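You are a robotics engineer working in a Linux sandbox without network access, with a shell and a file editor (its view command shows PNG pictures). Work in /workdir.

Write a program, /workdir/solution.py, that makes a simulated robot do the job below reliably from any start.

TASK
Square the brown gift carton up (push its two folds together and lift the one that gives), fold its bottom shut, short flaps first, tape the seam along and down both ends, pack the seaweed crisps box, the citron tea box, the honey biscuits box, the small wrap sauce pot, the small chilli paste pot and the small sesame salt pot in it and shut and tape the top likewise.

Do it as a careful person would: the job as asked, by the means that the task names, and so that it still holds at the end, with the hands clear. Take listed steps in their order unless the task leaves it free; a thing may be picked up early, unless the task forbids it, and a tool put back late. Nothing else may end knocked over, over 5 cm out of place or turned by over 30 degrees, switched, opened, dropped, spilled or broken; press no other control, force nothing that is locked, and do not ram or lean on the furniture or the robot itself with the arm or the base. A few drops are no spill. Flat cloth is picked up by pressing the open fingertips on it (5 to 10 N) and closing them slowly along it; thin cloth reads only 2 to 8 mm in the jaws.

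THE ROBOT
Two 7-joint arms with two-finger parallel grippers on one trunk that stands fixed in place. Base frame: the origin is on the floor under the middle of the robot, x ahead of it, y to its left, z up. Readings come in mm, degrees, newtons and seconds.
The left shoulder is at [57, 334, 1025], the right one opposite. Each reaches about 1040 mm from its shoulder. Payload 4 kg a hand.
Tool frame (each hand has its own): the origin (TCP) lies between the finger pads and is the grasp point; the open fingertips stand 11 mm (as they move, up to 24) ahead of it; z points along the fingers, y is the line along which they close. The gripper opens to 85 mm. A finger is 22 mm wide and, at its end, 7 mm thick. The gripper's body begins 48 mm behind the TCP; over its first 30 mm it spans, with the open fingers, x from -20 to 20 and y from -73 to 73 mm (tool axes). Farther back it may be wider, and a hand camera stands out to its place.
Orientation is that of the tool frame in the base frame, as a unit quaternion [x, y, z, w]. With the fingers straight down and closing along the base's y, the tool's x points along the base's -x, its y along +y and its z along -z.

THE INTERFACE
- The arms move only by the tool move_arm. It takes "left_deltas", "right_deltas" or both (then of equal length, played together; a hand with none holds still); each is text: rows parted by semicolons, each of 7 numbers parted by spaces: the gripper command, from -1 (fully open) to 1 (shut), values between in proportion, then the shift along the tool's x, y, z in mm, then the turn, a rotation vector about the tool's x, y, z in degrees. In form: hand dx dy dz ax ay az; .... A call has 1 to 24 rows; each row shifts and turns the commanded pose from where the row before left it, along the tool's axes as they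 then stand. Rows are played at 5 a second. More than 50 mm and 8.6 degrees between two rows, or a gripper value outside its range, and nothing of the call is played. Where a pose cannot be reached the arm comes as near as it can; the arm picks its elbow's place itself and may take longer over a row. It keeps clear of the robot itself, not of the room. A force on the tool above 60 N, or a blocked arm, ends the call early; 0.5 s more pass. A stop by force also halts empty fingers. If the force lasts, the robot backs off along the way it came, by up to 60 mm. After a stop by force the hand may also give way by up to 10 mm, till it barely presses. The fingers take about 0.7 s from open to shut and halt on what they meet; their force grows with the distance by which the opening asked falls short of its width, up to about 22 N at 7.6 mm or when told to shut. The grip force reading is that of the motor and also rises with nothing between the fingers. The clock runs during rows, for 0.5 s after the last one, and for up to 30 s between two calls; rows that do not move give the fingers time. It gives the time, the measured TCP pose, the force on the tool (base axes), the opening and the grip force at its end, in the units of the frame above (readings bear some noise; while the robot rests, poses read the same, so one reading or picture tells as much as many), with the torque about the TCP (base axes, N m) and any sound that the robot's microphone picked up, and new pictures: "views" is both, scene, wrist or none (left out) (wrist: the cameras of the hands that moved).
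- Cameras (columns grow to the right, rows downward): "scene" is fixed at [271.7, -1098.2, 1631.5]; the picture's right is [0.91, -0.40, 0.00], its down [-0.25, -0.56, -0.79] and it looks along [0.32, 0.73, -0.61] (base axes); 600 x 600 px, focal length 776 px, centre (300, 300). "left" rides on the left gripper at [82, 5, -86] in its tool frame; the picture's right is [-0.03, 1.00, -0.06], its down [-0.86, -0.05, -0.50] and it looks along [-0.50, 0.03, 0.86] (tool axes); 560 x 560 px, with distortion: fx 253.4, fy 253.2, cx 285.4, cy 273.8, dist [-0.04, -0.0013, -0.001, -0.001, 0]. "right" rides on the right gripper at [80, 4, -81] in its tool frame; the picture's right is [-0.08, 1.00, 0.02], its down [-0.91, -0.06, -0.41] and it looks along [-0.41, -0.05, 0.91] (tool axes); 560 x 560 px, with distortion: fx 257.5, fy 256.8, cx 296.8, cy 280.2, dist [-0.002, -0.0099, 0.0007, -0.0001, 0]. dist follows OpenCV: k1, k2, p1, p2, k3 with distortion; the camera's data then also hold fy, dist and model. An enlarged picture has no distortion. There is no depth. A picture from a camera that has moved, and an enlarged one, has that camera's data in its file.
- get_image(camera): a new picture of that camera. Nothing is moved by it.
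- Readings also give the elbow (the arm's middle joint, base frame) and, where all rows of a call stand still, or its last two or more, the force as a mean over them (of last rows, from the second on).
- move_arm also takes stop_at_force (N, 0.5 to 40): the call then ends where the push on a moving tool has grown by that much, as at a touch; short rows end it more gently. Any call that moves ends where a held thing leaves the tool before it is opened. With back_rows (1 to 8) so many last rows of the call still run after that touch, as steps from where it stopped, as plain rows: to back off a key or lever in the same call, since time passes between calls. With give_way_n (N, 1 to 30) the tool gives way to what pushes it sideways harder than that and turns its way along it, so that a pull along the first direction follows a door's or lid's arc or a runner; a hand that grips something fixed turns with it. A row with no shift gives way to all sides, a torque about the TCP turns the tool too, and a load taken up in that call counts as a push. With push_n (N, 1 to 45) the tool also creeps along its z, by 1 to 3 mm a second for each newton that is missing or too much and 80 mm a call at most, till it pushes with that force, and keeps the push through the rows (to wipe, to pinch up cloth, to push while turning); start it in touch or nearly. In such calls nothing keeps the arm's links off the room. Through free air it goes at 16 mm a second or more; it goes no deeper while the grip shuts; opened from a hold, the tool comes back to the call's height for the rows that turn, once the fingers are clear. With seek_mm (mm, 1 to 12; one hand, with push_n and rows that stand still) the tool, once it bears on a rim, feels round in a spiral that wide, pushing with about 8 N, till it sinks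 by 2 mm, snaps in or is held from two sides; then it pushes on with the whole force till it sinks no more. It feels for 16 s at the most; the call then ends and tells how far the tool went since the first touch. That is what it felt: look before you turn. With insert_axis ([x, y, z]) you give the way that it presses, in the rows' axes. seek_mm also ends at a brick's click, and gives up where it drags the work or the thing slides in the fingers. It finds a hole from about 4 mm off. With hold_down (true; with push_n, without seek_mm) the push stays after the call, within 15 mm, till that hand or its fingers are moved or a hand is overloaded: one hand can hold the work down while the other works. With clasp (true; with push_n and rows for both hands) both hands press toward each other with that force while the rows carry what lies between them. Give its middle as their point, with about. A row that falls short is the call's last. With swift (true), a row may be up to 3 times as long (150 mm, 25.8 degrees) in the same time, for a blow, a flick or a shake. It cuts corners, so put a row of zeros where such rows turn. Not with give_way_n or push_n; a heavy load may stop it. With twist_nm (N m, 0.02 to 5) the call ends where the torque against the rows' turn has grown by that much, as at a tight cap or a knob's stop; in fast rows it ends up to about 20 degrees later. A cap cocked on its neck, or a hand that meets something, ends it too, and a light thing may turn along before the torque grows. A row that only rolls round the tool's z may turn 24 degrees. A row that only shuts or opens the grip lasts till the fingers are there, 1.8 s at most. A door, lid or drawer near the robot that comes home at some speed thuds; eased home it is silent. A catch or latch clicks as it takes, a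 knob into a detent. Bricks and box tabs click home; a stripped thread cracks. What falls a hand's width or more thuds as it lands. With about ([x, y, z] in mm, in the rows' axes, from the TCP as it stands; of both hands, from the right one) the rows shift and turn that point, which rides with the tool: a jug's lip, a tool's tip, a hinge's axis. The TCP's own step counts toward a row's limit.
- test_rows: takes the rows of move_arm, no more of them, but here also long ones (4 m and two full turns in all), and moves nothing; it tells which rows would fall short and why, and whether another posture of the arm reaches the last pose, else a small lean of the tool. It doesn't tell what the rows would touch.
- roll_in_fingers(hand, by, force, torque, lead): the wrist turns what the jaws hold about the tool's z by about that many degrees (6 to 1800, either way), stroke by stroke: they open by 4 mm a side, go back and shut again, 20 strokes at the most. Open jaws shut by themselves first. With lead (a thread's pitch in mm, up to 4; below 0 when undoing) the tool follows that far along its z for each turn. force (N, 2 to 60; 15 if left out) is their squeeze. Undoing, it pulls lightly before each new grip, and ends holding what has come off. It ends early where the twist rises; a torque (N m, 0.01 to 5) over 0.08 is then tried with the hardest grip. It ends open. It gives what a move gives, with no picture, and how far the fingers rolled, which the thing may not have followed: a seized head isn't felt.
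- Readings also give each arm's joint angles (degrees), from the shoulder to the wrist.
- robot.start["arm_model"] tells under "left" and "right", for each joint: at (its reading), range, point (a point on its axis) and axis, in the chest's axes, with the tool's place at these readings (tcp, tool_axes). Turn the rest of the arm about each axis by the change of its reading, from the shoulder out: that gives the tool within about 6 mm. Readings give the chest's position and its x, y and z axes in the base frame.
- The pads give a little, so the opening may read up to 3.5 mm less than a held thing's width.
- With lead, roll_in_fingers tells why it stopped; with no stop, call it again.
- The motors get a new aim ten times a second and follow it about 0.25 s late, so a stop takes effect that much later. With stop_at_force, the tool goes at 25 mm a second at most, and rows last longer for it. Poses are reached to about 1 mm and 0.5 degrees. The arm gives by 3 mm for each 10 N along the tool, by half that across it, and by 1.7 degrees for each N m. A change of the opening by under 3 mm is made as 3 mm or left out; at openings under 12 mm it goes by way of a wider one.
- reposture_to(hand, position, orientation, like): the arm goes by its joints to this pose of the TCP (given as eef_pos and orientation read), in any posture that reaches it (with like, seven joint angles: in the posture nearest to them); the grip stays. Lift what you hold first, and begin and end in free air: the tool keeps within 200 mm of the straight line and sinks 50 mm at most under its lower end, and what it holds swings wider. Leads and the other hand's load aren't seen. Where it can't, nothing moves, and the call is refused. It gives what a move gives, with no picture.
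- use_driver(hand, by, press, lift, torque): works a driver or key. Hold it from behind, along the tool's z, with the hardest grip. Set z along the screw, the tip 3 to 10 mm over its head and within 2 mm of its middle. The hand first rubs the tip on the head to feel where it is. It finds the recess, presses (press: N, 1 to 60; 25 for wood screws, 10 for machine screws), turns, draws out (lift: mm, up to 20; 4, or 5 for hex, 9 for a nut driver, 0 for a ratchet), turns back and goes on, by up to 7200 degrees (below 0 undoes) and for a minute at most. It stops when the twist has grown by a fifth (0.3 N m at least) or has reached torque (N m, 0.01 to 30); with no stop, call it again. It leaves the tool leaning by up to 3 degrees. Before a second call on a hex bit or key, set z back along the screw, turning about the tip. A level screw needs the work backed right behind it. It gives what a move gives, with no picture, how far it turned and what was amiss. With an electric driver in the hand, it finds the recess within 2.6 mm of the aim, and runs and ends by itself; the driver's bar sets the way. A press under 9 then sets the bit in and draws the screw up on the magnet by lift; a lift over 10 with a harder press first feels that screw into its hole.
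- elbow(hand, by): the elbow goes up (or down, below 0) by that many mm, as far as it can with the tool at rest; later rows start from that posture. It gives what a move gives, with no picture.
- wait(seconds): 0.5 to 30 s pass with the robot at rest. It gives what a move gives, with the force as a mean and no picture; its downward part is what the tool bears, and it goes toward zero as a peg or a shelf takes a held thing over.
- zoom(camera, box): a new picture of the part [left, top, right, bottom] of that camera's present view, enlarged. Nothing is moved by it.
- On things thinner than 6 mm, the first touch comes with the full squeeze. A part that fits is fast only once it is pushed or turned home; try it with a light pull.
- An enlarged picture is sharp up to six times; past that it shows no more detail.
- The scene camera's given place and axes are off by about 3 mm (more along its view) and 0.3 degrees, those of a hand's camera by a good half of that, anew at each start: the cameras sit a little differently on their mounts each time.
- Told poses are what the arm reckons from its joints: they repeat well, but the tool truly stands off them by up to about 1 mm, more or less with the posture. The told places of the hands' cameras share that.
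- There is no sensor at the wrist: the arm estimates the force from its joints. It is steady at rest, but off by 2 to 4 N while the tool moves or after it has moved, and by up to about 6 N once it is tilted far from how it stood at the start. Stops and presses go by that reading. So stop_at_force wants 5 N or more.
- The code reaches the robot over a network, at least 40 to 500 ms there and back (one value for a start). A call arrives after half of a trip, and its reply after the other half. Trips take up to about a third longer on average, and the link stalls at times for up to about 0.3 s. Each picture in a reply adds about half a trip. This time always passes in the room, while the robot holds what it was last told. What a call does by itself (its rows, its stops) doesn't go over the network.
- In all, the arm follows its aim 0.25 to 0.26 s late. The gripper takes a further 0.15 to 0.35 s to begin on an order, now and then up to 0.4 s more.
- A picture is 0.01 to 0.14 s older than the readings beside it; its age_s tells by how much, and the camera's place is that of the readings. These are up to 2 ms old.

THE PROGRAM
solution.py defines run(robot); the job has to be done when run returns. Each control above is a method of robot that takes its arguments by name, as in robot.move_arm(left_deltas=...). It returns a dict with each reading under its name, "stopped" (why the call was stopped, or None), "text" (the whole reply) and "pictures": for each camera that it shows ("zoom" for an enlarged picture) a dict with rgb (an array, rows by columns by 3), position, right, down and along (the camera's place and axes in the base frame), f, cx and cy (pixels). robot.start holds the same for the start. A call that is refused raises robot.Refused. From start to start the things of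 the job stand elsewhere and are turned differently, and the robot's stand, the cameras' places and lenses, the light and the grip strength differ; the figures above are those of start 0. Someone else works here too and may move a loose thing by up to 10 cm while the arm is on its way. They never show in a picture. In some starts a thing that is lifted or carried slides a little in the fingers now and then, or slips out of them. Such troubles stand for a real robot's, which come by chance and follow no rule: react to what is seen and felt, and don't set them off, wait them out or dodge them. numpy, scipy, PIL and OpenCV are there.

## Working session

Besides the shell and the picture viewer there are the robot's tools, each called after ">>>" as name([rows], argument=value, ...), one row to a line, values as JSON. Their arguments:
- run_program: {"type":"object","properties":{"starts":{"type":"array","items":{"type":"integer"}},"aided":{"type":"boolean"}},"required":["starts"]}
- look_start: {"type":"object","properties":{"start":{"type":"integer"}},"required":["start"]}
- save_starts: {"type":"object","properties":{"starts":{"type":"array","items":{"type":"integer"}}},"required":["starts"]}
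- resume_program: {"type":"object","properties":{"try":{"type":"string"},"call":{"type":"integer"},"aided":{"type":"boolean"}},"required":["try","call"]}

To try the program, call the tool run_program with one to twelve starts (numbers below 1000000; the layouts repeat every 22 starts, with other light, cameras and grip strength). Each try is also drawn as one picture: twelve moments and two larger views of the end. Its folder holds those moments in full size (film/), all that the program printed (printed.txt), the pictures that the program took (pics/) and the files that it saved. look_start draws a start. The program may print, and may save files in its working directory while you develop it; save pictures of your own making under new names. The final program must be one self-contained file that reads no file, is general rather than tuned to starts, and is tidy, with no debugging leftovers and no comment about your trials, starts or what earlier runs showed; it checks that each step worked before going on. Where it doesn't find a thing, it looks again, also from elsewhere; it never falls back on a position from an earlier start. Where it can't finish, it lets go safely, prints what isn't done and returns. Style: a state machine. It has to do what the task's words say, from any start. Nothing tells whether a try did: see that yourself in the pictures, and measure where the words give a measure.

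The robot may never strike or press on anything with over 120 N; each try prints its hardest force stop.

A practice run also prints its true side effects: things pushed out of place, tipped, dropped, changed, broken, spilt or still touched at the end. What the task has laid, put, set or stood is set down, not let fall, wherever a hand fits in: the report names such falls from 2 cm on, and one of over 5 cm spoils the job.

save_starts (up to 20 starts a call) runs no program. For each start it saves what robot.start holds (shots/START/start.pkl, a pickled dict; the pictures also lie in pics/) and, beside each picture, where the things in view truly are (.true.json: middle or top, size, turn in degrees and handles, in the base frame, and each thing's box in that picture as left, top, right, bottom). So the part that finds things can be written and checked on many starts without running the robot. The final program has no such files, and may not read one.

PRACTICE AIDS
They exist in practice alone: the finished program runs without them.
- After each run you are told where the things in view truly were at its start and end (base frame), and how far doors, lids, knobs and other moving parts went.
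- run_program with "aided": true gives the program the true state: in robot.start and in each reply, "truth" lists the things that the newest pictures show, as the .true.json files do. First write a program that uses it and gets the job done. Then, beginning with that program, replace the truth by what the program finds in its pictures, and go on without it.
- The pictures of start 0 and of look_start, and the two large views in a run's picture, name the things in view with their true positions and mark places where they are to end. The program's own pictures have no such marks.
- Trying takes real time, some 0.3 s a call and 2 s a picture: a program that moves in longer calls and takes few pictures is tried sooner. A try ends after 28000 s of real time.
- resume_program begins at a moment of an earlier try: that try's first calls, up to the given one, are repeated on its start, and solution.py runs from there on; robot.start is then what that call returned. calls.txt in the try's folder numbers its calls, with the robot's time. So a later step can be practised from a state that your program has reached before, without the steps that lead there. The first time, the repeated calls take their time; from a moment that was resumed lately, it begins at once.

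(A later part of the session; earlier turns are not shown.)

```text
truly, parts that move: brown gift carton back bottom flap turns from 90 (shut) to 0 (open) degrees: 0 at the start, 0 to 90.3 on the way, 90 at the end; brown gift carton front bottom flap turns from 90 (shut) to 0 (open) degrees: 0 at the start, -0.2 to 90.3 on the way, 90 at the end; brown gift carton left bottom flap turns from 90 (shut) to 0 (open) degrees: 0 at the start, 0 to 91.6 on the way, 89.7 at the end; brown gift carton right bottom flap turns from 90 (shut) to 0 (open) degrees: -0 at the start, -0 to 91.9 on the way, 89.7 at the end; brown gift carton back wall turns from 90 (shut) to 0 (open) degrees: 178 at the start, 45 to 178 on the way, 92 at the end; brown gift carton left wall turns from 90 (shut) to 0 (open) degrees: 2 at the start, 2 to 90.8 on the way, 88 at the end; brown gift carton right wall turns from 90 (shut) to 0 (open) degrees: 2 at the start, 2 to 135 on the way, 88 at the end; brown gift carton right top flap turns from 90 (shut) to 0 (open) degrees: -0 at the start, -0 to 91.6 on the way, 90 at the end
The carton is packed, shut and taped.

start 173: the program ran to its end; ended at 1074 s after 482 calls; force stops 0; side effects: none; picture: runs/107_start173/film.png
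truly, at the start (base frame, mm): brown gift carton middle [670.0, -205.0, 732.0], turned -111.0 degrees; seaweed crisps box middle [623.0, 172.0, 752.0], turned 11.0 degrees; brown gift carton inside top [633.0, -190.0, 814.0], turned -111.0 degrees; citron tea box middle [643.0, 3.0, 752.0], turned -6.0 degrees; honey biscuits box middle [629.0, 98.0, 752.0], turned 166.0 degrees; small wrap sauce pot middle [702.0, 169.0, 752.0], turned -91.0 degrees; small chilli paste pot middle [706.0, 86.0, 752.0], turned -53.0 degrees; small sesame salt pot middle [735.0, 21.0, 752.0], turned 173.0 degrees; brown gift carton left bottom flap middle [602.0, -152.0, 739.0], turned to 0.0 degrees (shut 90.0, open 0.0); brown gift carton front bottom flap middle [590.0, -174.0, 732.0], turned to 0.0 degrees (shut 90.0, open 0.0); brown gift carton back bottom flap middle [532.0, -323.0, 742.0], turned to 0.0 degrees (shut 90.0, open 0.0); goods tray middle [664.0, 96.0, 736.0], turned 7.0 degrees; brown gift carton left wall middle [679.0, -181.0, 739.0], turned to 2.0 degrees (shut 90.0, open 0.0); brown gift carton back wall middle [613.0, -354.0, 742.0], turned to 178.0 degrees (shut 90.0, open 0.0); brown gift carton left top flap middle [756.0, -211.0, 739.0], turned to 0.0 degrees (shut 90.0, open 0.0); brown gift carton front top flap middle [751.0, -236.0, 732.0], turned to 0.0 degrees (shut 90.0, open 0.0)
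truly, at the end (base frame, mm): brown gift carton middle [722.0, -262.0, 778.0], turned -92.0 degrees; seaweed crisps box middle [638.0, -321.0, 792.0], turned 178.0 degrees; citron tea box middle [640.0, -263.0, 790.0], turned 179.0 degrees; honey biscuits box middle [639.0, -203.0, 792.0], turned 178.0 degrees; small wrap sauce pot middle [639.0, -322.0, 756.0], turned 147.0 degrees; small chilli paste pot middle [641.0, -203.0, 756.0], turned 10.0 degrees; small sesame salt pot middle [641.0, -261.0, 754.0], turned 92.0 degrees; brown gift carton right top flap middle [637.0, -329.0, 820.0], turned to 90.0 degrees (shut 90.0, open 0.0); brown gift carton right wall middle [637.0, -370.0, 778.0], turned to 87.9 degrees (shut 90.0, open 0.0); brown gift carton back top flap middle [599.0, -264.0, 823.0], turned to 90.3 degrees (shut 90.0, open 0.0); brown gift carton back wall middle [558.0, -263.0, 778.0], turned to 92.1 degrees (shut 90.0, open 0.0); brown gift carton front top flap middle [681.0, -261.0, 823.0], turned to 90.3 degrees (shut 90.0, open 0.0)
truly, parts that move: brown gift carton left bottom flap turns from 90 (shut) to 0 (open) degrees: 0 at the start, 0 to 91.3 on the way, 89.7 at the end; brown gift carton front bottom flap turns from 90 (shut) to 0 (open) degrees: 0 at the start, 0 to 90.3 on the way, 90 at the end; brown gift carton back bottom flap turns from 90 (shut) to 0 (open) degrees: 0 at the start, 0 to 90.3 on the way, 90 at the end; brown gift carton left wall turns from 90 (shut) to 0 (open) degrees: 2 at the start, 2 to 91.3 on the way, 87.9 at the end; brown gift carton back wall turns from 90 (shut) to 0 (open) degrees: 178 at the start, 45 to 178 on the way, 92.1 at the end; brown gift carton left top flap turns from 90 (shut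) to 0 (open) degrees: 0 at the start, 0 to 92.3 on the way, 90 at the end; brown gift carton front top flap turns from 90 (shut) to 0 (open) degrees: 0 at the start, -1 to 90.3 on the way, 90.3 at the end; brown gift carton back top flap turns from 90 (shut) to 0 (open) degrees: 0 at the start, 0 to 90.3 on the way, 90.3 at the end
The carton is packed, shut and taped.

start 174: the program ran to its end; ended at 1373 s after 549 calls; force stops 0; side effects: none; picture: runs/107_start174/film.png
truly, at the start (base frame, mm): brown gift carton middle [672.0, -316.0, 734.0], turned -124.0 degrees; seaweed crisps box middle [799.0, -65.0, 754.0], turned 126.0 degrees; brown gift carton inside top [640.0, -294.0, 815.0], turned -124.0 degrees; citron tea box middle [711.0, -60.0, 754.0], turned 84.0 degrees; honey biscuits box middle [629.0, -47.0, 754.0], turned -102.0 degrees; small wrap sauce pot middle [740.0, 17.0, 754.0], turned 63.0 degrees; small chilli paste pot middle [812.0, 16.0, 754.0], turned -68.0 degrees; small sesame salt pot middle [647.0, 37.0, 754.0], turned 103.0 degrees; brown gift carton left bottom flap middle [618.0, -249.0, 740.0], turned to 0.0 degrees (shut 90.0, open 0.0); brown gift carton front bottom flap middle [601.0, -267.0, 734.0], turned to 0.0 degrees (shut 90.0, open 0.0); brown gift carton back bottom flap middle [512.0, -400.0, 743.0], turned to 0.0 degrees (shut 90.0, open 0.0); brown gift carton left wall middle [686.0, -295.0, 740.0], turned to 2.0 degrees (shut 90.0, open 0.0); brown gift carton back wall middle [583.0, -448.0, 743.0], turned to 178.0 degrees (shut 90.0, open 0.0); brown gift carton left top flap middle [755.0, -341.0, 740.0], turned to 0.0 degrees (shut 90.0, open 0.0); brown gift carton front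 top flap middle [744.0, -364.0, 734.0], turned to 0.0 degrees (shut 90.0, open 0.0); brown gift carton back top flap middle [655.0, -496.0, 743.0], turned to 0.0 degrees (shut 90.0, open 0.0)
truly, at the end (base frame, mm): brown gift carton middle [715.0, -325.0, 779.0], turned -91.0 degrees; seaweed crisps box middle [632.0, -330.0, 789.0], turned 180.0 degrees; brown gift carton inside top [633.0, -324.0, 740.0], turned -91.0 degrees; citron tea box middle [633.0, -266.0, 793.0], turned 179.0 degrees; honey biscuits box middle [631.0, -391.0, 793.0], turned -1.0 degrees; small wrap sauce pot middle [632.0, -267.0, 757.0], turned 128.0 degrees; small chilli paste pot middle [629.0, -327.0, 753.0], turned 113.0 degrees; small sesame salt pot middle [631.0, -391.0, 757.0], turned -47.0 degrees; brown gift carton right top flap middle [631.0, -393.0, 821.0], turned to 90.0 degrees (shut 90.0, open 0.0); brown gift carton back top flap middle [592.0, -329.0, 825.0], turned to 90.2 degrees (shut 90.0, open 0.0); brown gift carton right wall middle [632.0, -434.0, 779.0], turned to 88.0 degrees (shut 90.0, open 0.0); brown gift carton back wall middle [551.0, -329.0, 779.0], turned to 92.0 degrees (shut 90.0, open 0.0); brown gift carton front top flap middle [674.0, -325.0, 825.0], turned to 90.3 degrees (shut 90.0, open 0.0); brown gift carton left top flap middle [635.0, -261.0, 821.0], turned to 90.0 degrees (shut 90.0, open 0.0)
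truly, parts that move: brown gift carton left bottom flap turns from 90 (shut) to 0 (open) degrees: 0 at the start, 0 to 92.6 on the way, 89.7 at the end; brown gift carton front bottom flap turns from 90 (shut) to 0 (open) degrees: 0 at the start, -0.4 to 90.3 on the way, 90 at the end; brown gift carton back bottom flap turns from 90 (shut) to 0 (open) degrees: 0 at the start, 0 to 90.3 on the way, 90 at the end; brown gift carton left wall turns from 90 (shut) to 0 (open) degrees: 2 at the start, 2 to 91.2 on the way, 88 at the end; brown gift carton back wall turns from 90 (shut) to 0 (open) degrees: 178 at the start, 45 to 178 on the way, 92 at the end; brown gift carton left top flap turns from 90 (shut) to 0 (open) degrees: 0 at the start, 0 to 92.7 on the way, 90 at the end; brown gift carton front top flap turns from 90 (shut) to 0 (open) degrees: 0 at the start, -0.4 to 90.3 on the way, 90.3 at the end; brown gift carton back top flap turns from 90 (shut) to 0 (open) degrees: 0 at the start, -0.1 to 90.3 on the way, 90.2 at the end
Trouble in pack: the pot is not properly between the fingers
The carton is packed, shut and taped.

start 175: the program ran to its end; ended at 1352 s after 583 calls; force stops 0; side effects: none; picture: runs/107_start175/film.png
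truly, at the start (base frame, mm): brown gift carton middle [655.0, -278.0, 751.0], turned -70.0 degrees; seaweed crisps box middle [630.0, 51.0, 771.0], turned -85.0 degrees; brown gift carton inside top [618.0, -291.0, 833.0], turned -70.0 degrees; citron tea box middle [786.0, -12.0, 771.0], turned 61.0 degrees; honey biscuits box middle [711.0, 24.0, 771.0], turned 7.0 degrees; small wrap sauce pot middle [612.0, -28.0, 771.0], turned -38.0 degrees; small chilli paste pot middle [740.0, -89.0, 771.0], turned -52.0 degrees; small sesame salt pot middle [676.0, -49.0, 771.0], turned 14.0 degrees; brown gift carton left bottom flap middle [569.0, -283.0, 758.0], turned to 0.0 degrees (shut 90.0, open 0.0); brown gift carton front bottom flap middle [574.0, -308.0, 751.0], turned to 0.0 degrees (shut 90.0, open 0.0); brown gift carton back bottom flap middle [629.0, -458.0, 761.0], turned to 0.0 degrees (shut 90.0, open 0.0); brown gift carton left wall middle [646.0, -254.0, 758.0], turned to 2.0 degrees (shut 90.0, open 0.0); brown gift carton back wall middle [710.0, -428.0, 761.0], turned to 178.0 degrees (shut 90.0, open 0.0); brown gift carton left top flap middle [724.0, -226.0, 758.0], turned to 0.0 degrees (shut 90.0, open 0.0); brown gift carton front top flap middle [736.0, -248.0, 751.0], turned to 0.0 degrees (shut 90.0, open 0.0); brown gift carton back top flap middle [791.0, -398.0, 761.0], turned to 0.0 degrees (shut 90.0, open 0.0)
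truly, at the end (base frame, mm): brown gift carton middle [718.0, -312.0, 797.0], turned -92.0 degrees; seaweed crisps box middle [637.0, -375.0, 811.0], turned 178.0 degrees; brown gift carton inside top [636.0, -310.0, 757.0], turned -92.0 degrees; citron tea box middle [638.0, -311.0, 808.0], turned -2.0 degrees; honey biscuits box middle [640.0, -253.0, 811.0], turned 178.0 degrees; small wrap sauce pot middle [637.0, -377.0, 775.0], turned -165.0 degrees; brown gift carton right top flap middle [633.0, -379.0, 839.0], turned to 90.0 degrees (shut 90.0, open 0.0); brown gift carton back top flap middle [595.0, -314.0, 842.0], turned to 90.2 degrees (shut 90.0, open 0.0); brown gift carton right wall middle [633.0, -419.0, 797.0], turned to 88.0 degrees (shut 90.0, open 0.0); brown gift carton back wall middle [555.0, -313.0, 797.0], turned to 92.0 degrees (shut 90.0, open 0.0); brown gift carton front top flap middle [678.0, -311.0, 842.0], turned to 90.3 degrees (shut 90.0, open 0.0); brown gift carton left top flap middle [639.0, -246.0, 839.0], turned to 90.0 degrees (shut 90.0, open 0.0); brown gift carton back bottom flap middle [595.0, -314.0, 751.0], turned to 90.0 degrees (shut 90.0, open 0.0); red tape gun middle [672.0, -665.0, 778.0], turned -21.0 degrees
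truly, parts that move: brown gift carton left bottom flap turns from 90 (shut) to 0 (open) degrees: 0 at the start, 0 to 91.5 on the way, 89.7 at the end; brown gift carton front bottom flap turns from 90 (shut) to 0 (open) degrees: 0 at the start, 0 to 90 on the way, 90 at the end; brown gift carton back bottom flap turns from 90 (shut) to 0 (open) degrees: 0 at the start, 0 to 90.3 on the way, 90 at the end; brown gift carton left wall turns from 90 (shut) to 0 (open) degrees: 2 at the start, 2 to 91.3 on the way, 88 at the end; brown gift carton back wall turns from 90 (shut) to 0 (open) degrees: 178 at the start, 45 to 178 on the way, 92 at the end; brown gift carton left top flap turns from 90 (shut) to 0 (open) degrees: 0 at the start, 0 to 91.8 on the way, 90 at the end; brown gift carton front top flap turns from 90 (shut) to 0 (open) degrees: 0 at the start, 0 to 90.3 on the way, 90.3 at the end; brown gift carton back top flap turns from 90 (shut) to 0 (open) degrees: 0 at the start, -0.1 to 90.3 on the way, 90.2 at the end
Trouble in pack: the right hand met something on its way
The carton is packed, shut and taped.

start 176: the program ran to its end; ended at 1341 s after 590 calls; force stops 0; side effects: none; picture: runs/107_start176/film.png
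truly, at the start (base frame, mm): brown gift carton middle [706.0, -230.0, 738.0], turned -92.0 degrees; seaweed crisps box middle [714.0, 94.0, 758.0], turned -153.0 degrees; brown gift carton inside top [667.0, -229.0, 820.0], turned -92.0 degrees; citron tea box middle [692.0, 20.0, 758.0], turned 162.0 degrees; honey biscuits box middle [742.0, 186.0, 758.0], turned 159.0 degrees; small wrap sauce pot middle [634.0, 134.0, 758.0], turned 110.0 degrees; small chilli paste pot middle [665.0, 199.0, 758.0], turned 37.0 degrees; small sesame salt pot middle [613.0, 52.0, 758.0], turned 158.0 degrees; brown gift carton left bottom flap middle [625.0, -202.0, 745.0], turned to 0.0 degrees (shut 90.0, open 0.0); brown gift carton front bottom flap middle [620.0, -227.0, 738.0], turned to 0.0 degrees (shut 90.0, open 0.0); brown gift carton left wall middle [707.0, -205.0, 745.0], turned to 2.0 degrees (shut 90.0, open 0.0); goods tray middle [682.0, 112.0, 742.0], turned 169.0 degrees; brown gift carton back bottom flap middle [614.0, -387.0, 748.0], turned to 0.0 degrees (shut 90.0, open 0.0); brown gift carton right bottom flap middle [617.0, -412.0, 741.0], turned to -0.0 degrees (shut 90.0, open 0.0); brown gift carton back wall middle [701.0, -390.0, 748.0], turned to 178.0 degrees (shut 90.0, open 0.0); brown gift carton left top flap middle [789.0, -208.0, 745.0], turned to 0.0 degrees (shut 90.0, open 0.0)
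truly, at the end (base frame, mm): brown gift carton middle [746.0, -246.0, 784.0], turned -93.0 degrees; seaweed crisps box middle [667.0, -186.0, 797.0], turned -3.0 degrees; brown gift carton inside top [664.0, -243.0, 744.0], turned -93.0 degrees; citron tea box middle [664.0, -246.0, 795.0], turned -2.0 degrees; honey biscuits box middle [661.0, -304.0, 797.0], turned -3.0 degrees; small wrap sauce pot middle [668.0, -185.0, 761.0], turned -176.0 degrees; small chilli paste pot middle [662.0, -306.0, 761.0], turned -85.0 degrees; small sesame salt pot middle [666.0, -246.0, 759.0], turned 71.0 degrees; brown gift carton right top flap middle [660.0, -311.0, 825.0], turned to 90.0 degrees (shut 90.0, open 0.0); brown gift carton right wall middle [659.0, -352.0, 784.0], turned to 87.9 degrees (shut 90.0, open 0.0); brown gift carton back top flap middle [623.0, -246.0, 829.0], turned to 90.3 degrees (shut 90.0, open 0.0); brown gift carton back wall middle [582.0, -245.0, 784.0], turned to 92.1 degrees (shut 90.0, open 0.0)
truly, parts that move: brown gift carton left bottom flap turns from 90 (shut) to 0 (open) degrees: 0 at the start, 0 to 93.9 on the way, 89.7 at the end; brown gift carton front bottom flap turns from 90 (shut) to 0 (open) degrees: 0 at the start, -1 to 90.3 on the way, 90 at the end; brown gift carton left wall turns from 90 (shut) to 0 (open) degrees: 2 at the start, 2 to 91.5 on the way, 87.9 at the end; brown gift carton back bottom flap turns from 90 (shut) to 0 (open) degrees: 0 at the start, 0 to 90.3 on the way, 90 at the end; brown gift carton right bottom flap turns from 90 (shut) to 0 (open) degrees: -0 at the start, -0 to 90.1 on the way, 89.7 at the end; brown gift carton back wall turns from 90 (shut) to 0 (open) degrees: 178 at the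 start, 45 to 178 on the way, 92.1 at the end; brown gift carton left top flap turns from 90 (shut) to 0 (open) degrees: 0 at the start, 0 to 93.8 on the way, 90 at the end; brown gift carton right wall turns from 90 (shut) to 0 (open) degrees: 2 at the start, 2 to 135 on the way, 87.9 at the end
Trouble in pack: the box is not properly between the fingers
The carton is packed, shut and taped.

start 177: the program ran to its end; ended at 1373 s after 511 calls; force stops 0; side effects: none; picture: runs/107_start177/film.png
truly, at the start (base frame, mm): brown gift carton middle [568.0, -277.0, 736.0], turned -86.0 degrees; seaweed crisps box middle [611.0, -18.0, 756.0], turned 73.0 degrees; brown gift carton inside top [528.0, -280.0, 818.0], turned -86.0 degrees; citron tea box middle [684.0, -15.0, 756.0], turned -86.0 degrees; honey biscuits box middle [761.0, -20.0, 756.0], turned 72.0 degrees; small wrap sauce pot middle [761.0, -110.0, 756.0], turned 91.0 degrees; small chilli paste pot middle [693.0, -95.0, 756.0], turned -102.0 degrees; small sesame salt pot middle [612.0, -99.0, 756.0], turned 130.0 degrees; brown gift carton left bottom flap middle [484.0, -258.0, 743.0], turned to 0.0 degrees (shut 90.0, open 0.0); brown gift carton front bottom flap middle [482.0, -283.0, 736.0], turned to 0.0 degrees (shut 90.0, open 0.0); brown gift carton left wall middle [566.0, -252.0, 743.0], turned to 2.0 degrees (shut 90.0, open 0.0); brown gift carton back bottom flap middle [492.0, -443.0, 745.0], turned to 0.0 degrees (shut 90.0, open 0.0); brown gift carton left top flap middle [649.0, -247.0, 743.0], turned to 0.0 degrees (shut 90.0, open 0.0); brown gift carton front top flap middle [654.0, -272.0, 736.0], turned to 0.0 degrees (shut 90.0, open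 0.0); brown gift carton back wall middle [578.0, -437.0, 745.0], turned to 178.0 degrees (shut 90.0, open 0.0); brown gift carton back top flap middle [665.0, -431.0, 745.0], turned to 0.0 degrees (shut 90.0, open 0.0)
truly, at the end (base frame, mm): brown gift carton middle [667.0, -348.0, 782.0], turned -92.0 degrees; seaweed crisps box middle [585.0, -284.0, 795.0], turned 178.0 degrees; brown gift carton inside top [585.0, -345.0, 742.0], turned -92.0 degrees; citron tea box middle [582.0, -406.0, 795.0], turned 178.0 degrees; honey biscuits box middle [584.0, -347.0, 792.0], turned -1.0 degrees; small sesame salt pot middle [585.0, -287.0, 759.0], turned 165.0 degrees; brown gift carton right top flap middle [581.0, -413.0, 823.0], turned to 90.0 degrees (shut 90.0, open 0.0); brown gift carton back top flap middle [544.0, -348.0, 827.0], turned to 90.1 degrees (shut 90.0, open 0.0); brown gift carton right wall middle [580.0, -454.0, 782.0], turned to 88.0 degrees (shut 90.0, open 0.0); brown gift carton back wall middle [503.0, -347.0, 782.0], turned to 92.0 degrees (shut 90.0, open 0.0); brown gift carton front top flap middle [626.0, -346.0, 827.0], turned to 90.2 degrees (shut 90.0, open 0.0); brown gift carton left top flap middle [589.0, -281.0, 823.0], turned to 89.9 degrees (shut 90.0, open 0.0); red tape gun middle [607.0, -632.0, 763.0], turned -38.0 degrees; brown gift carton back bottom flap middle [544.0, -348.0, 736.0], turned to 90.0 degrees (shut 90.0, open 0.0); brown gift carton front bottom flap middle [626.0, -346.0, 736.0], turned to 90.0 degrees (shut 90.0, open 0.0); brown gift carton left wall middle [589.0, -241.0, 782.0], turned to 88.0 degrees (shut 90.0, open 0.0)
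truly, parts that move: brown gift carton left bottom flap turns from 90 (shut) to 0 (open) degrees: 0 at the start, 0 to 92.1 on the way, 89.7 at the end; brown gift carton front bottom flap turns from 90 (shut) to 0 (open) degrees: 0 at the start, -0.2 to 90.2 on the way, 90 at the end; brown gift carton left wall turns from 90 (shut) to 0 (open) degrees: 2 at the start, 2 to 92 on the way, 88 at the end; brown gift carton back bottom flap turns from 90 (shut) to 0 (open) degrees: 0 at the start, 0 to 90.3 on the way, 90 at the end; brown gift carton left top flap turns from 90 (shut) to 0 (open) degrees: 0 at the start, 0 to 91.8 on the way, 89.9 at the end; brown gift carton front top flap turns from 90 (shut) to 0 (open) degrees: 0 at the start, -0.6 to 90.3 on the way, 90.2 at the end; brown gift carton back wall turns from 90 (shut) to 0 (open) degrees: 178 at the start, 45 to 178 on the way, 92 at the end; brown gift carton back top flap turns from 90 (shut) to 0 (open) degrees: 0 at the start, 0 to 90.3 on the way, 90.1 at the end
The carton is packed, shut and taped.

start 178: the program ran to its end; ended at 1168 s after 506 calls; force stops 0; side effects: none; picture: runs/107_start178/film.png
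truly, at the start (base frame, mm): brown gift carton middle [669.0, -205.0, 748.0], turned -92.0 degrees; seaweed crisps box middle [694.0, 50.0, 768.0], turned 136.0 degrees; brown gift carton inside top [629.0, -204.0, 830.0], turned -92.0 degrees; citron tea box middle [765.0, 76.0, 768.0], turned -46.0 degrees; honey biscuits box middle [617.0, 16.0, 768.0], turned 133.0 degrees; small wrap sauce pot middle [651.0, 115.0, 768.0], turned 30.0 degrees; small chilli paste pot middle [725.0, 161.0, 768.0], turned 15.0 degrees; small sesame salt pot middle [579.0, 106.0, 768.0], turned 179.0 degrees; brown gift carton left bottom flap middle [588.0, -177.0, 755.0], turned to 0.0 degrees (shut 90.0, open 0.0); brown gift carton front bottom flap middle [583.0, -202.0, 748.0], turned to 0.0 degrees (shut 90.0, open 0.0); goods tray middle [680.0, 85.0, 752.0], turned 115.0 degrees; brown gift carton back bottom flap middle [576.0, -361.0, 757.0], turned to 0.0 degrees (shut 90.0, open 0.0); brown gift carton left wall middle [670.0, -180.0, 755.0], turned to 2.0 degrees (shut 90.0, open 0.0); brown gift carton right bottom flap middle [579.0, -387.0, 751.0], turned to -0.0 degrees (shut 90.0, open 0.0); brown gift carton back wall middle [662.0, -365.0, 757.0], turned to 178.0 degrees (shut 90.0, open 0.0); brown gift carton right wall middle [661.0, -390.0, 751.0], turned to 2.0 degrees (shut 90.0, open 0.0)
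truly, at the end (base frame, mm): brown gift carton middle [726.0, -272.0, 794.0], turned -92.0 degrees; seaweed crisps box middle [647.0, -212.0, 807.0], turned 178.0 degrees; brown gift carton inside top [645.0, -269.0, 754.0], turned -92.0 degrees; citron tea box middle [645.0, -328.0, 807.0], turned 179.0 degrees; honey biscuits box middle [646.0, -270.0, 806.0], turned -1.0 degrees; small wrap sauce pot middle [648.0, -210.0, 771.0], turned 37.0 degrees; small chilli paste pot middle [644.0, -334.0, 771.0], turned 4.0 degrees; small sesame salt pot middle [647.0, -270.0, 769.0], turned 43.0 degrees; brown gift carton right top flap middle [641.0, -338.0, 835.0], turned to 90.0 degrees (shut 90.0, open 0.0); brown gift carton right wall middle [641.0, -379.0, 794.0], turned to 88.0 degrees (shut 90.0, open 0.0); brown gift carton back top flap middle [603.0, -274.0, 839.0], turned to 90.3 degrees (shut 90.0, open 0.0); brown gift carton back wall middle [563.0, -272.0, 794.0], turned to 92.0 degrees (shut 90.0, open 0.0); brown gift carton front top flap middle [686.0, -271.0, 839.0], turned to 90.3 degrees (shut 90.0, open 0.0); red tape gun middle [722.0, -567.0, 775.0], turned 6.0 degrees
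truly, parts that move: brown gift carton left bottom flap turns from 90 (shut) to 0 (open) degrees: 0 at the start, 0 to 91.9 on the way, 89.7 at the end; brown gift carton front bottom flap turns from 90 (shut) to 0 (open) degrees: 0 at the start, 0 to 90.3 on the way, 90 at the end; brown gift carton back bottom flap turns from 90 (shut) to 0 (open) degrees: 0 at the start, 0 to 90.1 on the way, 90 at the end; brown gift carton left wall turns from 90 (shut) to 0 (open) degrees: 2 at the start, 2 to 91.1 on the way, 88 at the end; brown gift carton right bottom flap turns from 90 (shut) to 0 (open) degrees: -0 at the start, -0 to 92 on the way, 89.7 at the end; brown gift carton back wall turns from 90 (shut) to 0 (open) degrees: 178 at the start, 45 to 178 on the way, 92 at the end; brown gift carton right wall turns from 90 (shut) to 0 (open) degrees: 2 at the start, 2 to 135 on the way, 88 at the end; brown gift carton right top flap turns from 90 (shut) to 0 (open) degrees: -0 at the start, -0 to 92.7 on the way, 90 at the end
Trouble in pack: the left hand met something on its way
The carton is packed, shut and taped.

start 179: the program ran to its end; ended at 1238 s after 497 calls; force stops 0; side effects: none; picture: runs/107_start179/film.png
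truly, at the start (base frame, mm): brown gift carton middle [630.0, -364.0, 735.0], turned -102.0 degrees; seaweed crisps box middle [736.0, -89.0, 755.0], turned -132.0 degrees; brown gift carton inside top [591.0, -356.0, 817.0], turned -102.0 degrees; citron tea box middle [691.0, -151.0, 755.0], turned 145.0 degrees; honey biscuits box middle [761.0, -7.0, 755.0], turned -25.0 degrees; small wrap sauce pot middle [692.0, 34.0, 755.0], turned -154.0 degrees; small chilli paste pot middle [629.0, -97.0, 755.0], turned 115.0 degrees; small sesame salt pot middle [650.0, -27.0, 755.0], turned 130.0 degrees; brown gift carton front bottom flap middle [546.0, -346.0, 735.0], turned to 0.0 degrees (shut 90.0, open 0.0); brown gift carton left bottom flap middle [555.0, -323.0, 742.0], turned to 0.0 degrees (shut 90.0, open 0.0); brown gift carton back bottom flap middle [513.0, -503.0, 744.0], turned to 0.0 degrees (shut 90.0, open 0.0); brown gift carton left wall middle [635.0, -340.0, 742.0], turned to 2.0 degrees (shut 90.0, open 0.0); brown gift carton back wall middle [598.0, -521.0, 744.0], turned to 178.0 degrees (shut 90.0, open 0.0); goods tray middle [699.0, -55.0, 739.0], turned 148.0 degrees; brown gift carton left top flap middle [716.0, -356.0, 742.0], turned to 0.0 degrees (shut 90.0, open 0.0); brown gift carton front top flap middle [715.0, -382.0, 735.0], turned to 0.0 degrees (shut 90.0, open 0.0)
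truly, at the end (base frame, mm): brown gift carton middle [683.0, -375.0, 780.0], turned -91.0 degrees; seaweed crisps box middle [603.0, -316.0, 794.0], turned -2.0 degrees; brown gift carton inside top [602.0, -373.0, 741.0], turned -91.0 degrees; citron tea box middle [602.0, -374.0, 792.0], turned -1.0 degrees; honey biscuits box middle [601.0, -437.0, 794.0], turned 179.0 degrees; small wrap sauce pot middle [602.0, -435.0, 758.0], turned 118.0 degrees; small chilli paste pot middle [601.0, -378.0, 756.0], turned 69.0 degrees; small sesame salt pot middle [604.0, -316.0, 758.0], turned 110.0 degrees; brown gift carton right top flap middle [599.0, -442.0, 822.0], turned to 90.0 degrees (shut 90.0, open 0.0); brown gift carton back top flap middle [560.0, -378.0, 826.0], turned to 90.1 degrees (shut 90.0, open 0.0); brown gift carton right wall middle [599.0, -483.0, 780.0], turned to 88.0 degrees (shut 90.0, open 0.0); brown gift carton back wall middle [520.0, -377.0, 780.0], turned to 92.0 degrees (shut 90.0, open 0.0); brown gift carton front top flap middle [643.0, -374.0, 826.0], turned to 90.3 degrees (shut 90.0, open 0.0); brown gift carton left top flap middle [604.0, -310.0, 822.0], turned to 90.0 degrees (shut 90.0, open 0.0); brown gift carton left wall middle [604.0, -269.0, 780.0], turned to 88.0 degrees (shut 90.0, open 0.0); brown gift carton front bottom flap middle [643.0, -374.0, 735.0], turned to 90.0 degrees (shut 90.0, open 0.0)
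truly, parts that move: brown gift carton front bottom flap turns from 90 (shut) to 0 (open) degrees: 0 at the start, -0.3 to 90.2 on the way, 90 at the end; brown gift carton left bottom flap turns from 90 (shut) to 0 (open) degrees: 0 at the start, 0 to 92 on the way, 89.7 at the end; brown gift carton back bottom flap turns from 90 (shut) to 0 (open) degrees: 0 at the start, 0 to 90.3 on the way, 90 at the end; brown gift carton left wall turns from 90 (shut) to 0 (open) degrees: 2 at the start, 2 to 90.8 on the way, 88 at the end; brown gift carton back wall turns from 90 (shut) to 0 (open) degrees: 178 at the start, 45 to 178 on the way, 92 at the end; brown gift carton left top flap turns from 90 (shut) to 0 (open) degrees: 0 at the start, 0 to 92.3 on the way, 90 at the end; brown gift carton front top flap turns from 90 (shut) to 0 (open) degrees: 0 at the start, 0 to 90.3 on the way, 90.3 at the end; brown gift carton back top flap turns from 90 (shut) to 0 (open) degrees: 0 at the start, -0.2 to 90.1 on the way, 90.1 at the end
The carton is packed, shut and taped.

start 190: the program ran to its end; ended at 1417 s after 594 calls; force stops 0; side effects: none; picture: runs/107_start190/film.png
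truly, at the start (base frame, mm): brown gift carton middle [681.0, -175.0, 733.0], turned -86.0 degrees; seaweed crisps box middle [611.0, 87.0, 753.0], turned -14.0 degrees; brown gift carton inside top [642.0, -177.0, 814.0], turned -86.0 degrees; citron tea box middle [665.0, 224.0, 753.0], turned -102.0 degrees; honey biscuits box middle [648.0, 145.0, 753.0], turned -5.0 degrees; small wrap sauce pot middle [729.0, 109.0, 753.0], turned 18.0 degrees; small chilli paste pot middle [746.0, 195.0, 753.0], turned 172.0 degrees; small sesame salt pot middle [692.0, 34.0, 753.0], turned -120.0 degrees; brown gift carton left bottom flap middle [597.0, -155.0, 739.0], turned to 0.0 degrees (shut 90.0, open 0.0); brown gift carton front bottom flap middle [595.0, -180.0, 733.0], turned to 0.0 degrees (shut 90.0, open 0.0); brown gift carton left wall middle [680.0, -150.0, 739.0], turned to 2.0 degrees (shut 90.0, open 0.0); brown gift carton back bottom flap middle [605.0, -340.0, 742.0], turned to 0.0 degrees (shut 90.0, open 0.0); brown gift carton left top flap middle [762.0, -144.0, 739.0], turned to 0.0 degrees (shut 90.0, open 0.0); brown gift carton right bottom flap middle [611.0, -365.0, 735.0], turned to -0.0 degrees (shut 90.0, open 0.0); brown gift carton back wall middle [692.0, -334.0, 742.0], turned to 178.0 degrees (shut 90.0, open 0.0); brown gift carton front top flap middle [767.0, -169.0, 733.0], turned to 0.0 degrees (shut 90.0, open 0.0)
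truly, at the end (base frame, mm): brown gift carton middle [744.0, -229.0, 778.0], turned -92.0 degrees; seaweed crisps box middle [662.0, -229.0, 790.0], turned 178.0 degrees; brown gift carton inside top [663.0, -226.0, 739.0], turned -92.0 degrees; citron tea box middle [661.0, -289.0, 792.0], turned -2.0 degrees; honey biscuits box middle [664.0, -170.0, 792.0], turned -2.0 degrees; small wrap sauce pot middle [664.0, -165.0, 756.0], turned 85.0 degrees; small chilli paste pot middle [660.0, -291.0, 756.0], turned -26.0 degrees; small sesame salt pot middle [665.0, -228.0, 754.0], turned 130.0 degrees; brown gift carton right top flap middle [659.0, -295.0, 820.0], turned to 90.0 degrees (shut 90.0, open 0.0); brown gift carton right wall middle [659.0, -336.0, 778.0], turned to 88.0 degrees (shut 90.0, open 0.0); brown gift carton back top flap middle [621.0, -230.0, 824.0], turned to 90.3 degrees (shut 90.0, open 0.0)
truly, parts that move: brown gift carton left bottom flap turns from 90 (shut) to 0 (open) degrees: 0 at the start, 0 to 92.9 on the way, 89.7 at the end; brown gift carton front bottom flap turns from 90 (shut) to 0 (open) degrees: 0 at the start, -0.1 to 90.3 on the way, 90 at the end; brown gift carton left wall turns from 90 (shut) to 0 (open) degrees: 2 at the start, 2 to 91.3 on the way, 88 at the end; brown gift carton back bottom flap turns from 90 (shut) to 0 (open) degrees: 0 at the start, 0 to 90.3 on the way, 90 at the end; brown gift carton left top flap turns from 90 (shut) to 0 (open) degrees: 0 at the start, 0 to 92.4 on the way, 90 at the end; brown gift carton right bottom flap turns from 90 (shut) to 0 (open) degrees: -0 at the start, -0 to 90.6 on the way, 89.7 at the end; brown gift carton back wall turns from 90 (shut) to 0 (open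) degrees: 178 at the start, 45 to 178 on the way, 92 at the end; brown gift carton front top flap turns from 90 (shut) to 0 (open) degrees: 0 at the start, 0 to 90.3 on the way, 90.3 at the end
Trouble in pack: the box has not come up with the hand
The carton is packed, shut and taped.

start 191: the program ran to its end; ended at 2450 s after 808 calls; force stops 0; side effects: none; picture: runs/107_start191/film.png
truly, at the start (base frame, mm): brown gift carton middle [662.0, -56.0, 737.0], turned -101.0 degrees; seaweed crisps box middle [763.0, 211.0, 757.0], turned -83.0 degrees; brown gift carton inside top [623.0, -48.0, 819.0], turned -101.0 degrees; citron tea box middle [608.0, 213.0, 757.0], turned 91.0 degrees; honey biscuits box middle [682.0, 228.0, 757.0], turned 9.0 degrees; small wrap sauce pot middle [592.0, 117.0, 757.0], turned -13.0 degrees; small chilli paste pot middle [779.0, 123.0, 757.0], turned 145.0 degrees; small sesame salt pot middle [676.0, 145.0, 757.0], turned 70.0 degrees; brown gift carton back bottom flap middle [546.0, -196.0, 746.0], turned to 0.0 degrees (shut 90.0, open 0.0); brown gift carton back wall middle [630.0, -213.0, 746.0], turned to 178.0 degrees (shut 90.0, open 0.0); brown gift carton front bottom flap middle [577.0, -39.0, 737.0], turned to 0.0 degrees (shut 90.0, open 0.0); brown gift carton left bottom flap middle [586.0, -15.0, 744.0], turned to 0.0 degrees (shut 90.0, open 0.0); brown gift carton left wall middle [667.0, -31.0, 744.0], turned to 2.0 degrees (shut 90.0, open 0.0); brown gift carton back top flap middle [715.0, -230.0, 746.0], turned to 0.0 degrees (shut 90.0, open 0.0); brown gift carton front top flap middle [746.0, -73.0, 737.0], turned to 0.0 degrees (shut 90.0, open 0.0); brown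 gift carton left top flap middle [747.0, -48.0, 744.0], turned to 0.0 degrees (shut 90.0, open 0.0)
truly, at the end (base frame, mm): brown gift carton middle [733.0, -103.0, 783.0], turned -80.0 degrees; seaweed crisps box middle [770.0, 162.0, 757.0], turned -83.0 degrees; brown gift carton inside top [652.0, -117.0, 743.0], turned -80.0 degrees; citron tea box middle [610.0, 213.0, 757.0], turned 91.0 degrees; honey biscuits box middle [684.0, 229.0, 757.0], turned 9.0 degrees; small wrap sauce pot middle [653.0, -120.0, 757.0], turned 164.0 degrees; small chilli paste pot middle [642.0, -58.0, 761.0], turned 174.0 degrees; small sesame salt pot middle [663.0, -181.0, 761.0], turned -22.0 degrees; brown gift carton left top flap middle [634.0, -15.0, 865.0], turned to 0.0 degrees (shut 90.0, open 0.0); brown gift carton back top flap middle [573.0, -137.0, 869.0], turned to 1.1 degrees (shut 90.0, open 0.0); brown gift carton right top flap middle [671.0, -226.0, 865.0], turned to -0.0 degrees (shut 90.0, open 0.0); brown gift carton left wall middle [634.0, -15.0, 783.0], turned to 87.6 degrees (shut 90.0, open 0.0); brown gift carton right wall middle [671.0, -226.0, 783.0], turned to 87.6 degrees (shut 90.0, open 0.0); brown gift carton back wall middle [572.0, -137.0, 783.0], turned to 92.4 degrees (shut 90.0, open 0.0); brown gift carton front top flap middle [732.0, -103.0, 869.0], turned to 0.2 degrees (shut 90.0, open 0.0); brown gift carton left bottom flap middle [643.0, -55.0, 741.0], turned to 89.9 degrees (shut 90.0, open 0.0)
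truly, parts that move: brown gift carton back bottom flap turns from 90 (shut) to 0 (open) degrees: 0 at the start, 0 to 90.3 on the way, 90.2 at the end; brown gift carton back wall turns from 90 (shut) to 0 (open) degrees: 178 at the start, 45 to 178 on the way, 92.4 at the end; brown gift carton front bottom flap turns from 90 (shut) to 0 (open) degrees: 0 at the start, -1 to 90.3 on the way, 90.2 at the end; brown gift carton left bottom flap turns from 90 (shut) to 0 (open) degrees: 0 at the start, 0 to 92.1 on the way, 89.9 at the end; brown gift carton left wall turns from 90 (shut) to 0 (open) degrees: 2 at the start, 2 to 91.4 on the way, 87.6 at the end; brown gift carton back top flap turns from 90 (shut) to 0 (open) degrees: 0 at the start, -0.2 to 2.5 on the way, 1.1 at the end; brown gift carton front top flap turns from 90 (shut) to 0 (open) degrees: 0 at the start, -0.2 to 1.1 on the way, 0.2 at the end; brown gift carton left top flap turns from 90 (shut) to 0 (open) degrees: 0 at the start, 0 to 0 on the way, 0 at the end
Trouble in pack: the left hand met something on its way
Trouble in count_goods: not all goods are to be found
Trouble in count_goods: not all goods are to be found
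Trouble in count_goods: not all goods are to be found
Trouble in count_goods: not all goods are to be found
Trouble in count_goods: not all goods are to be found
Not done: packing 3 of the six goods; shutting and taping its top.
```

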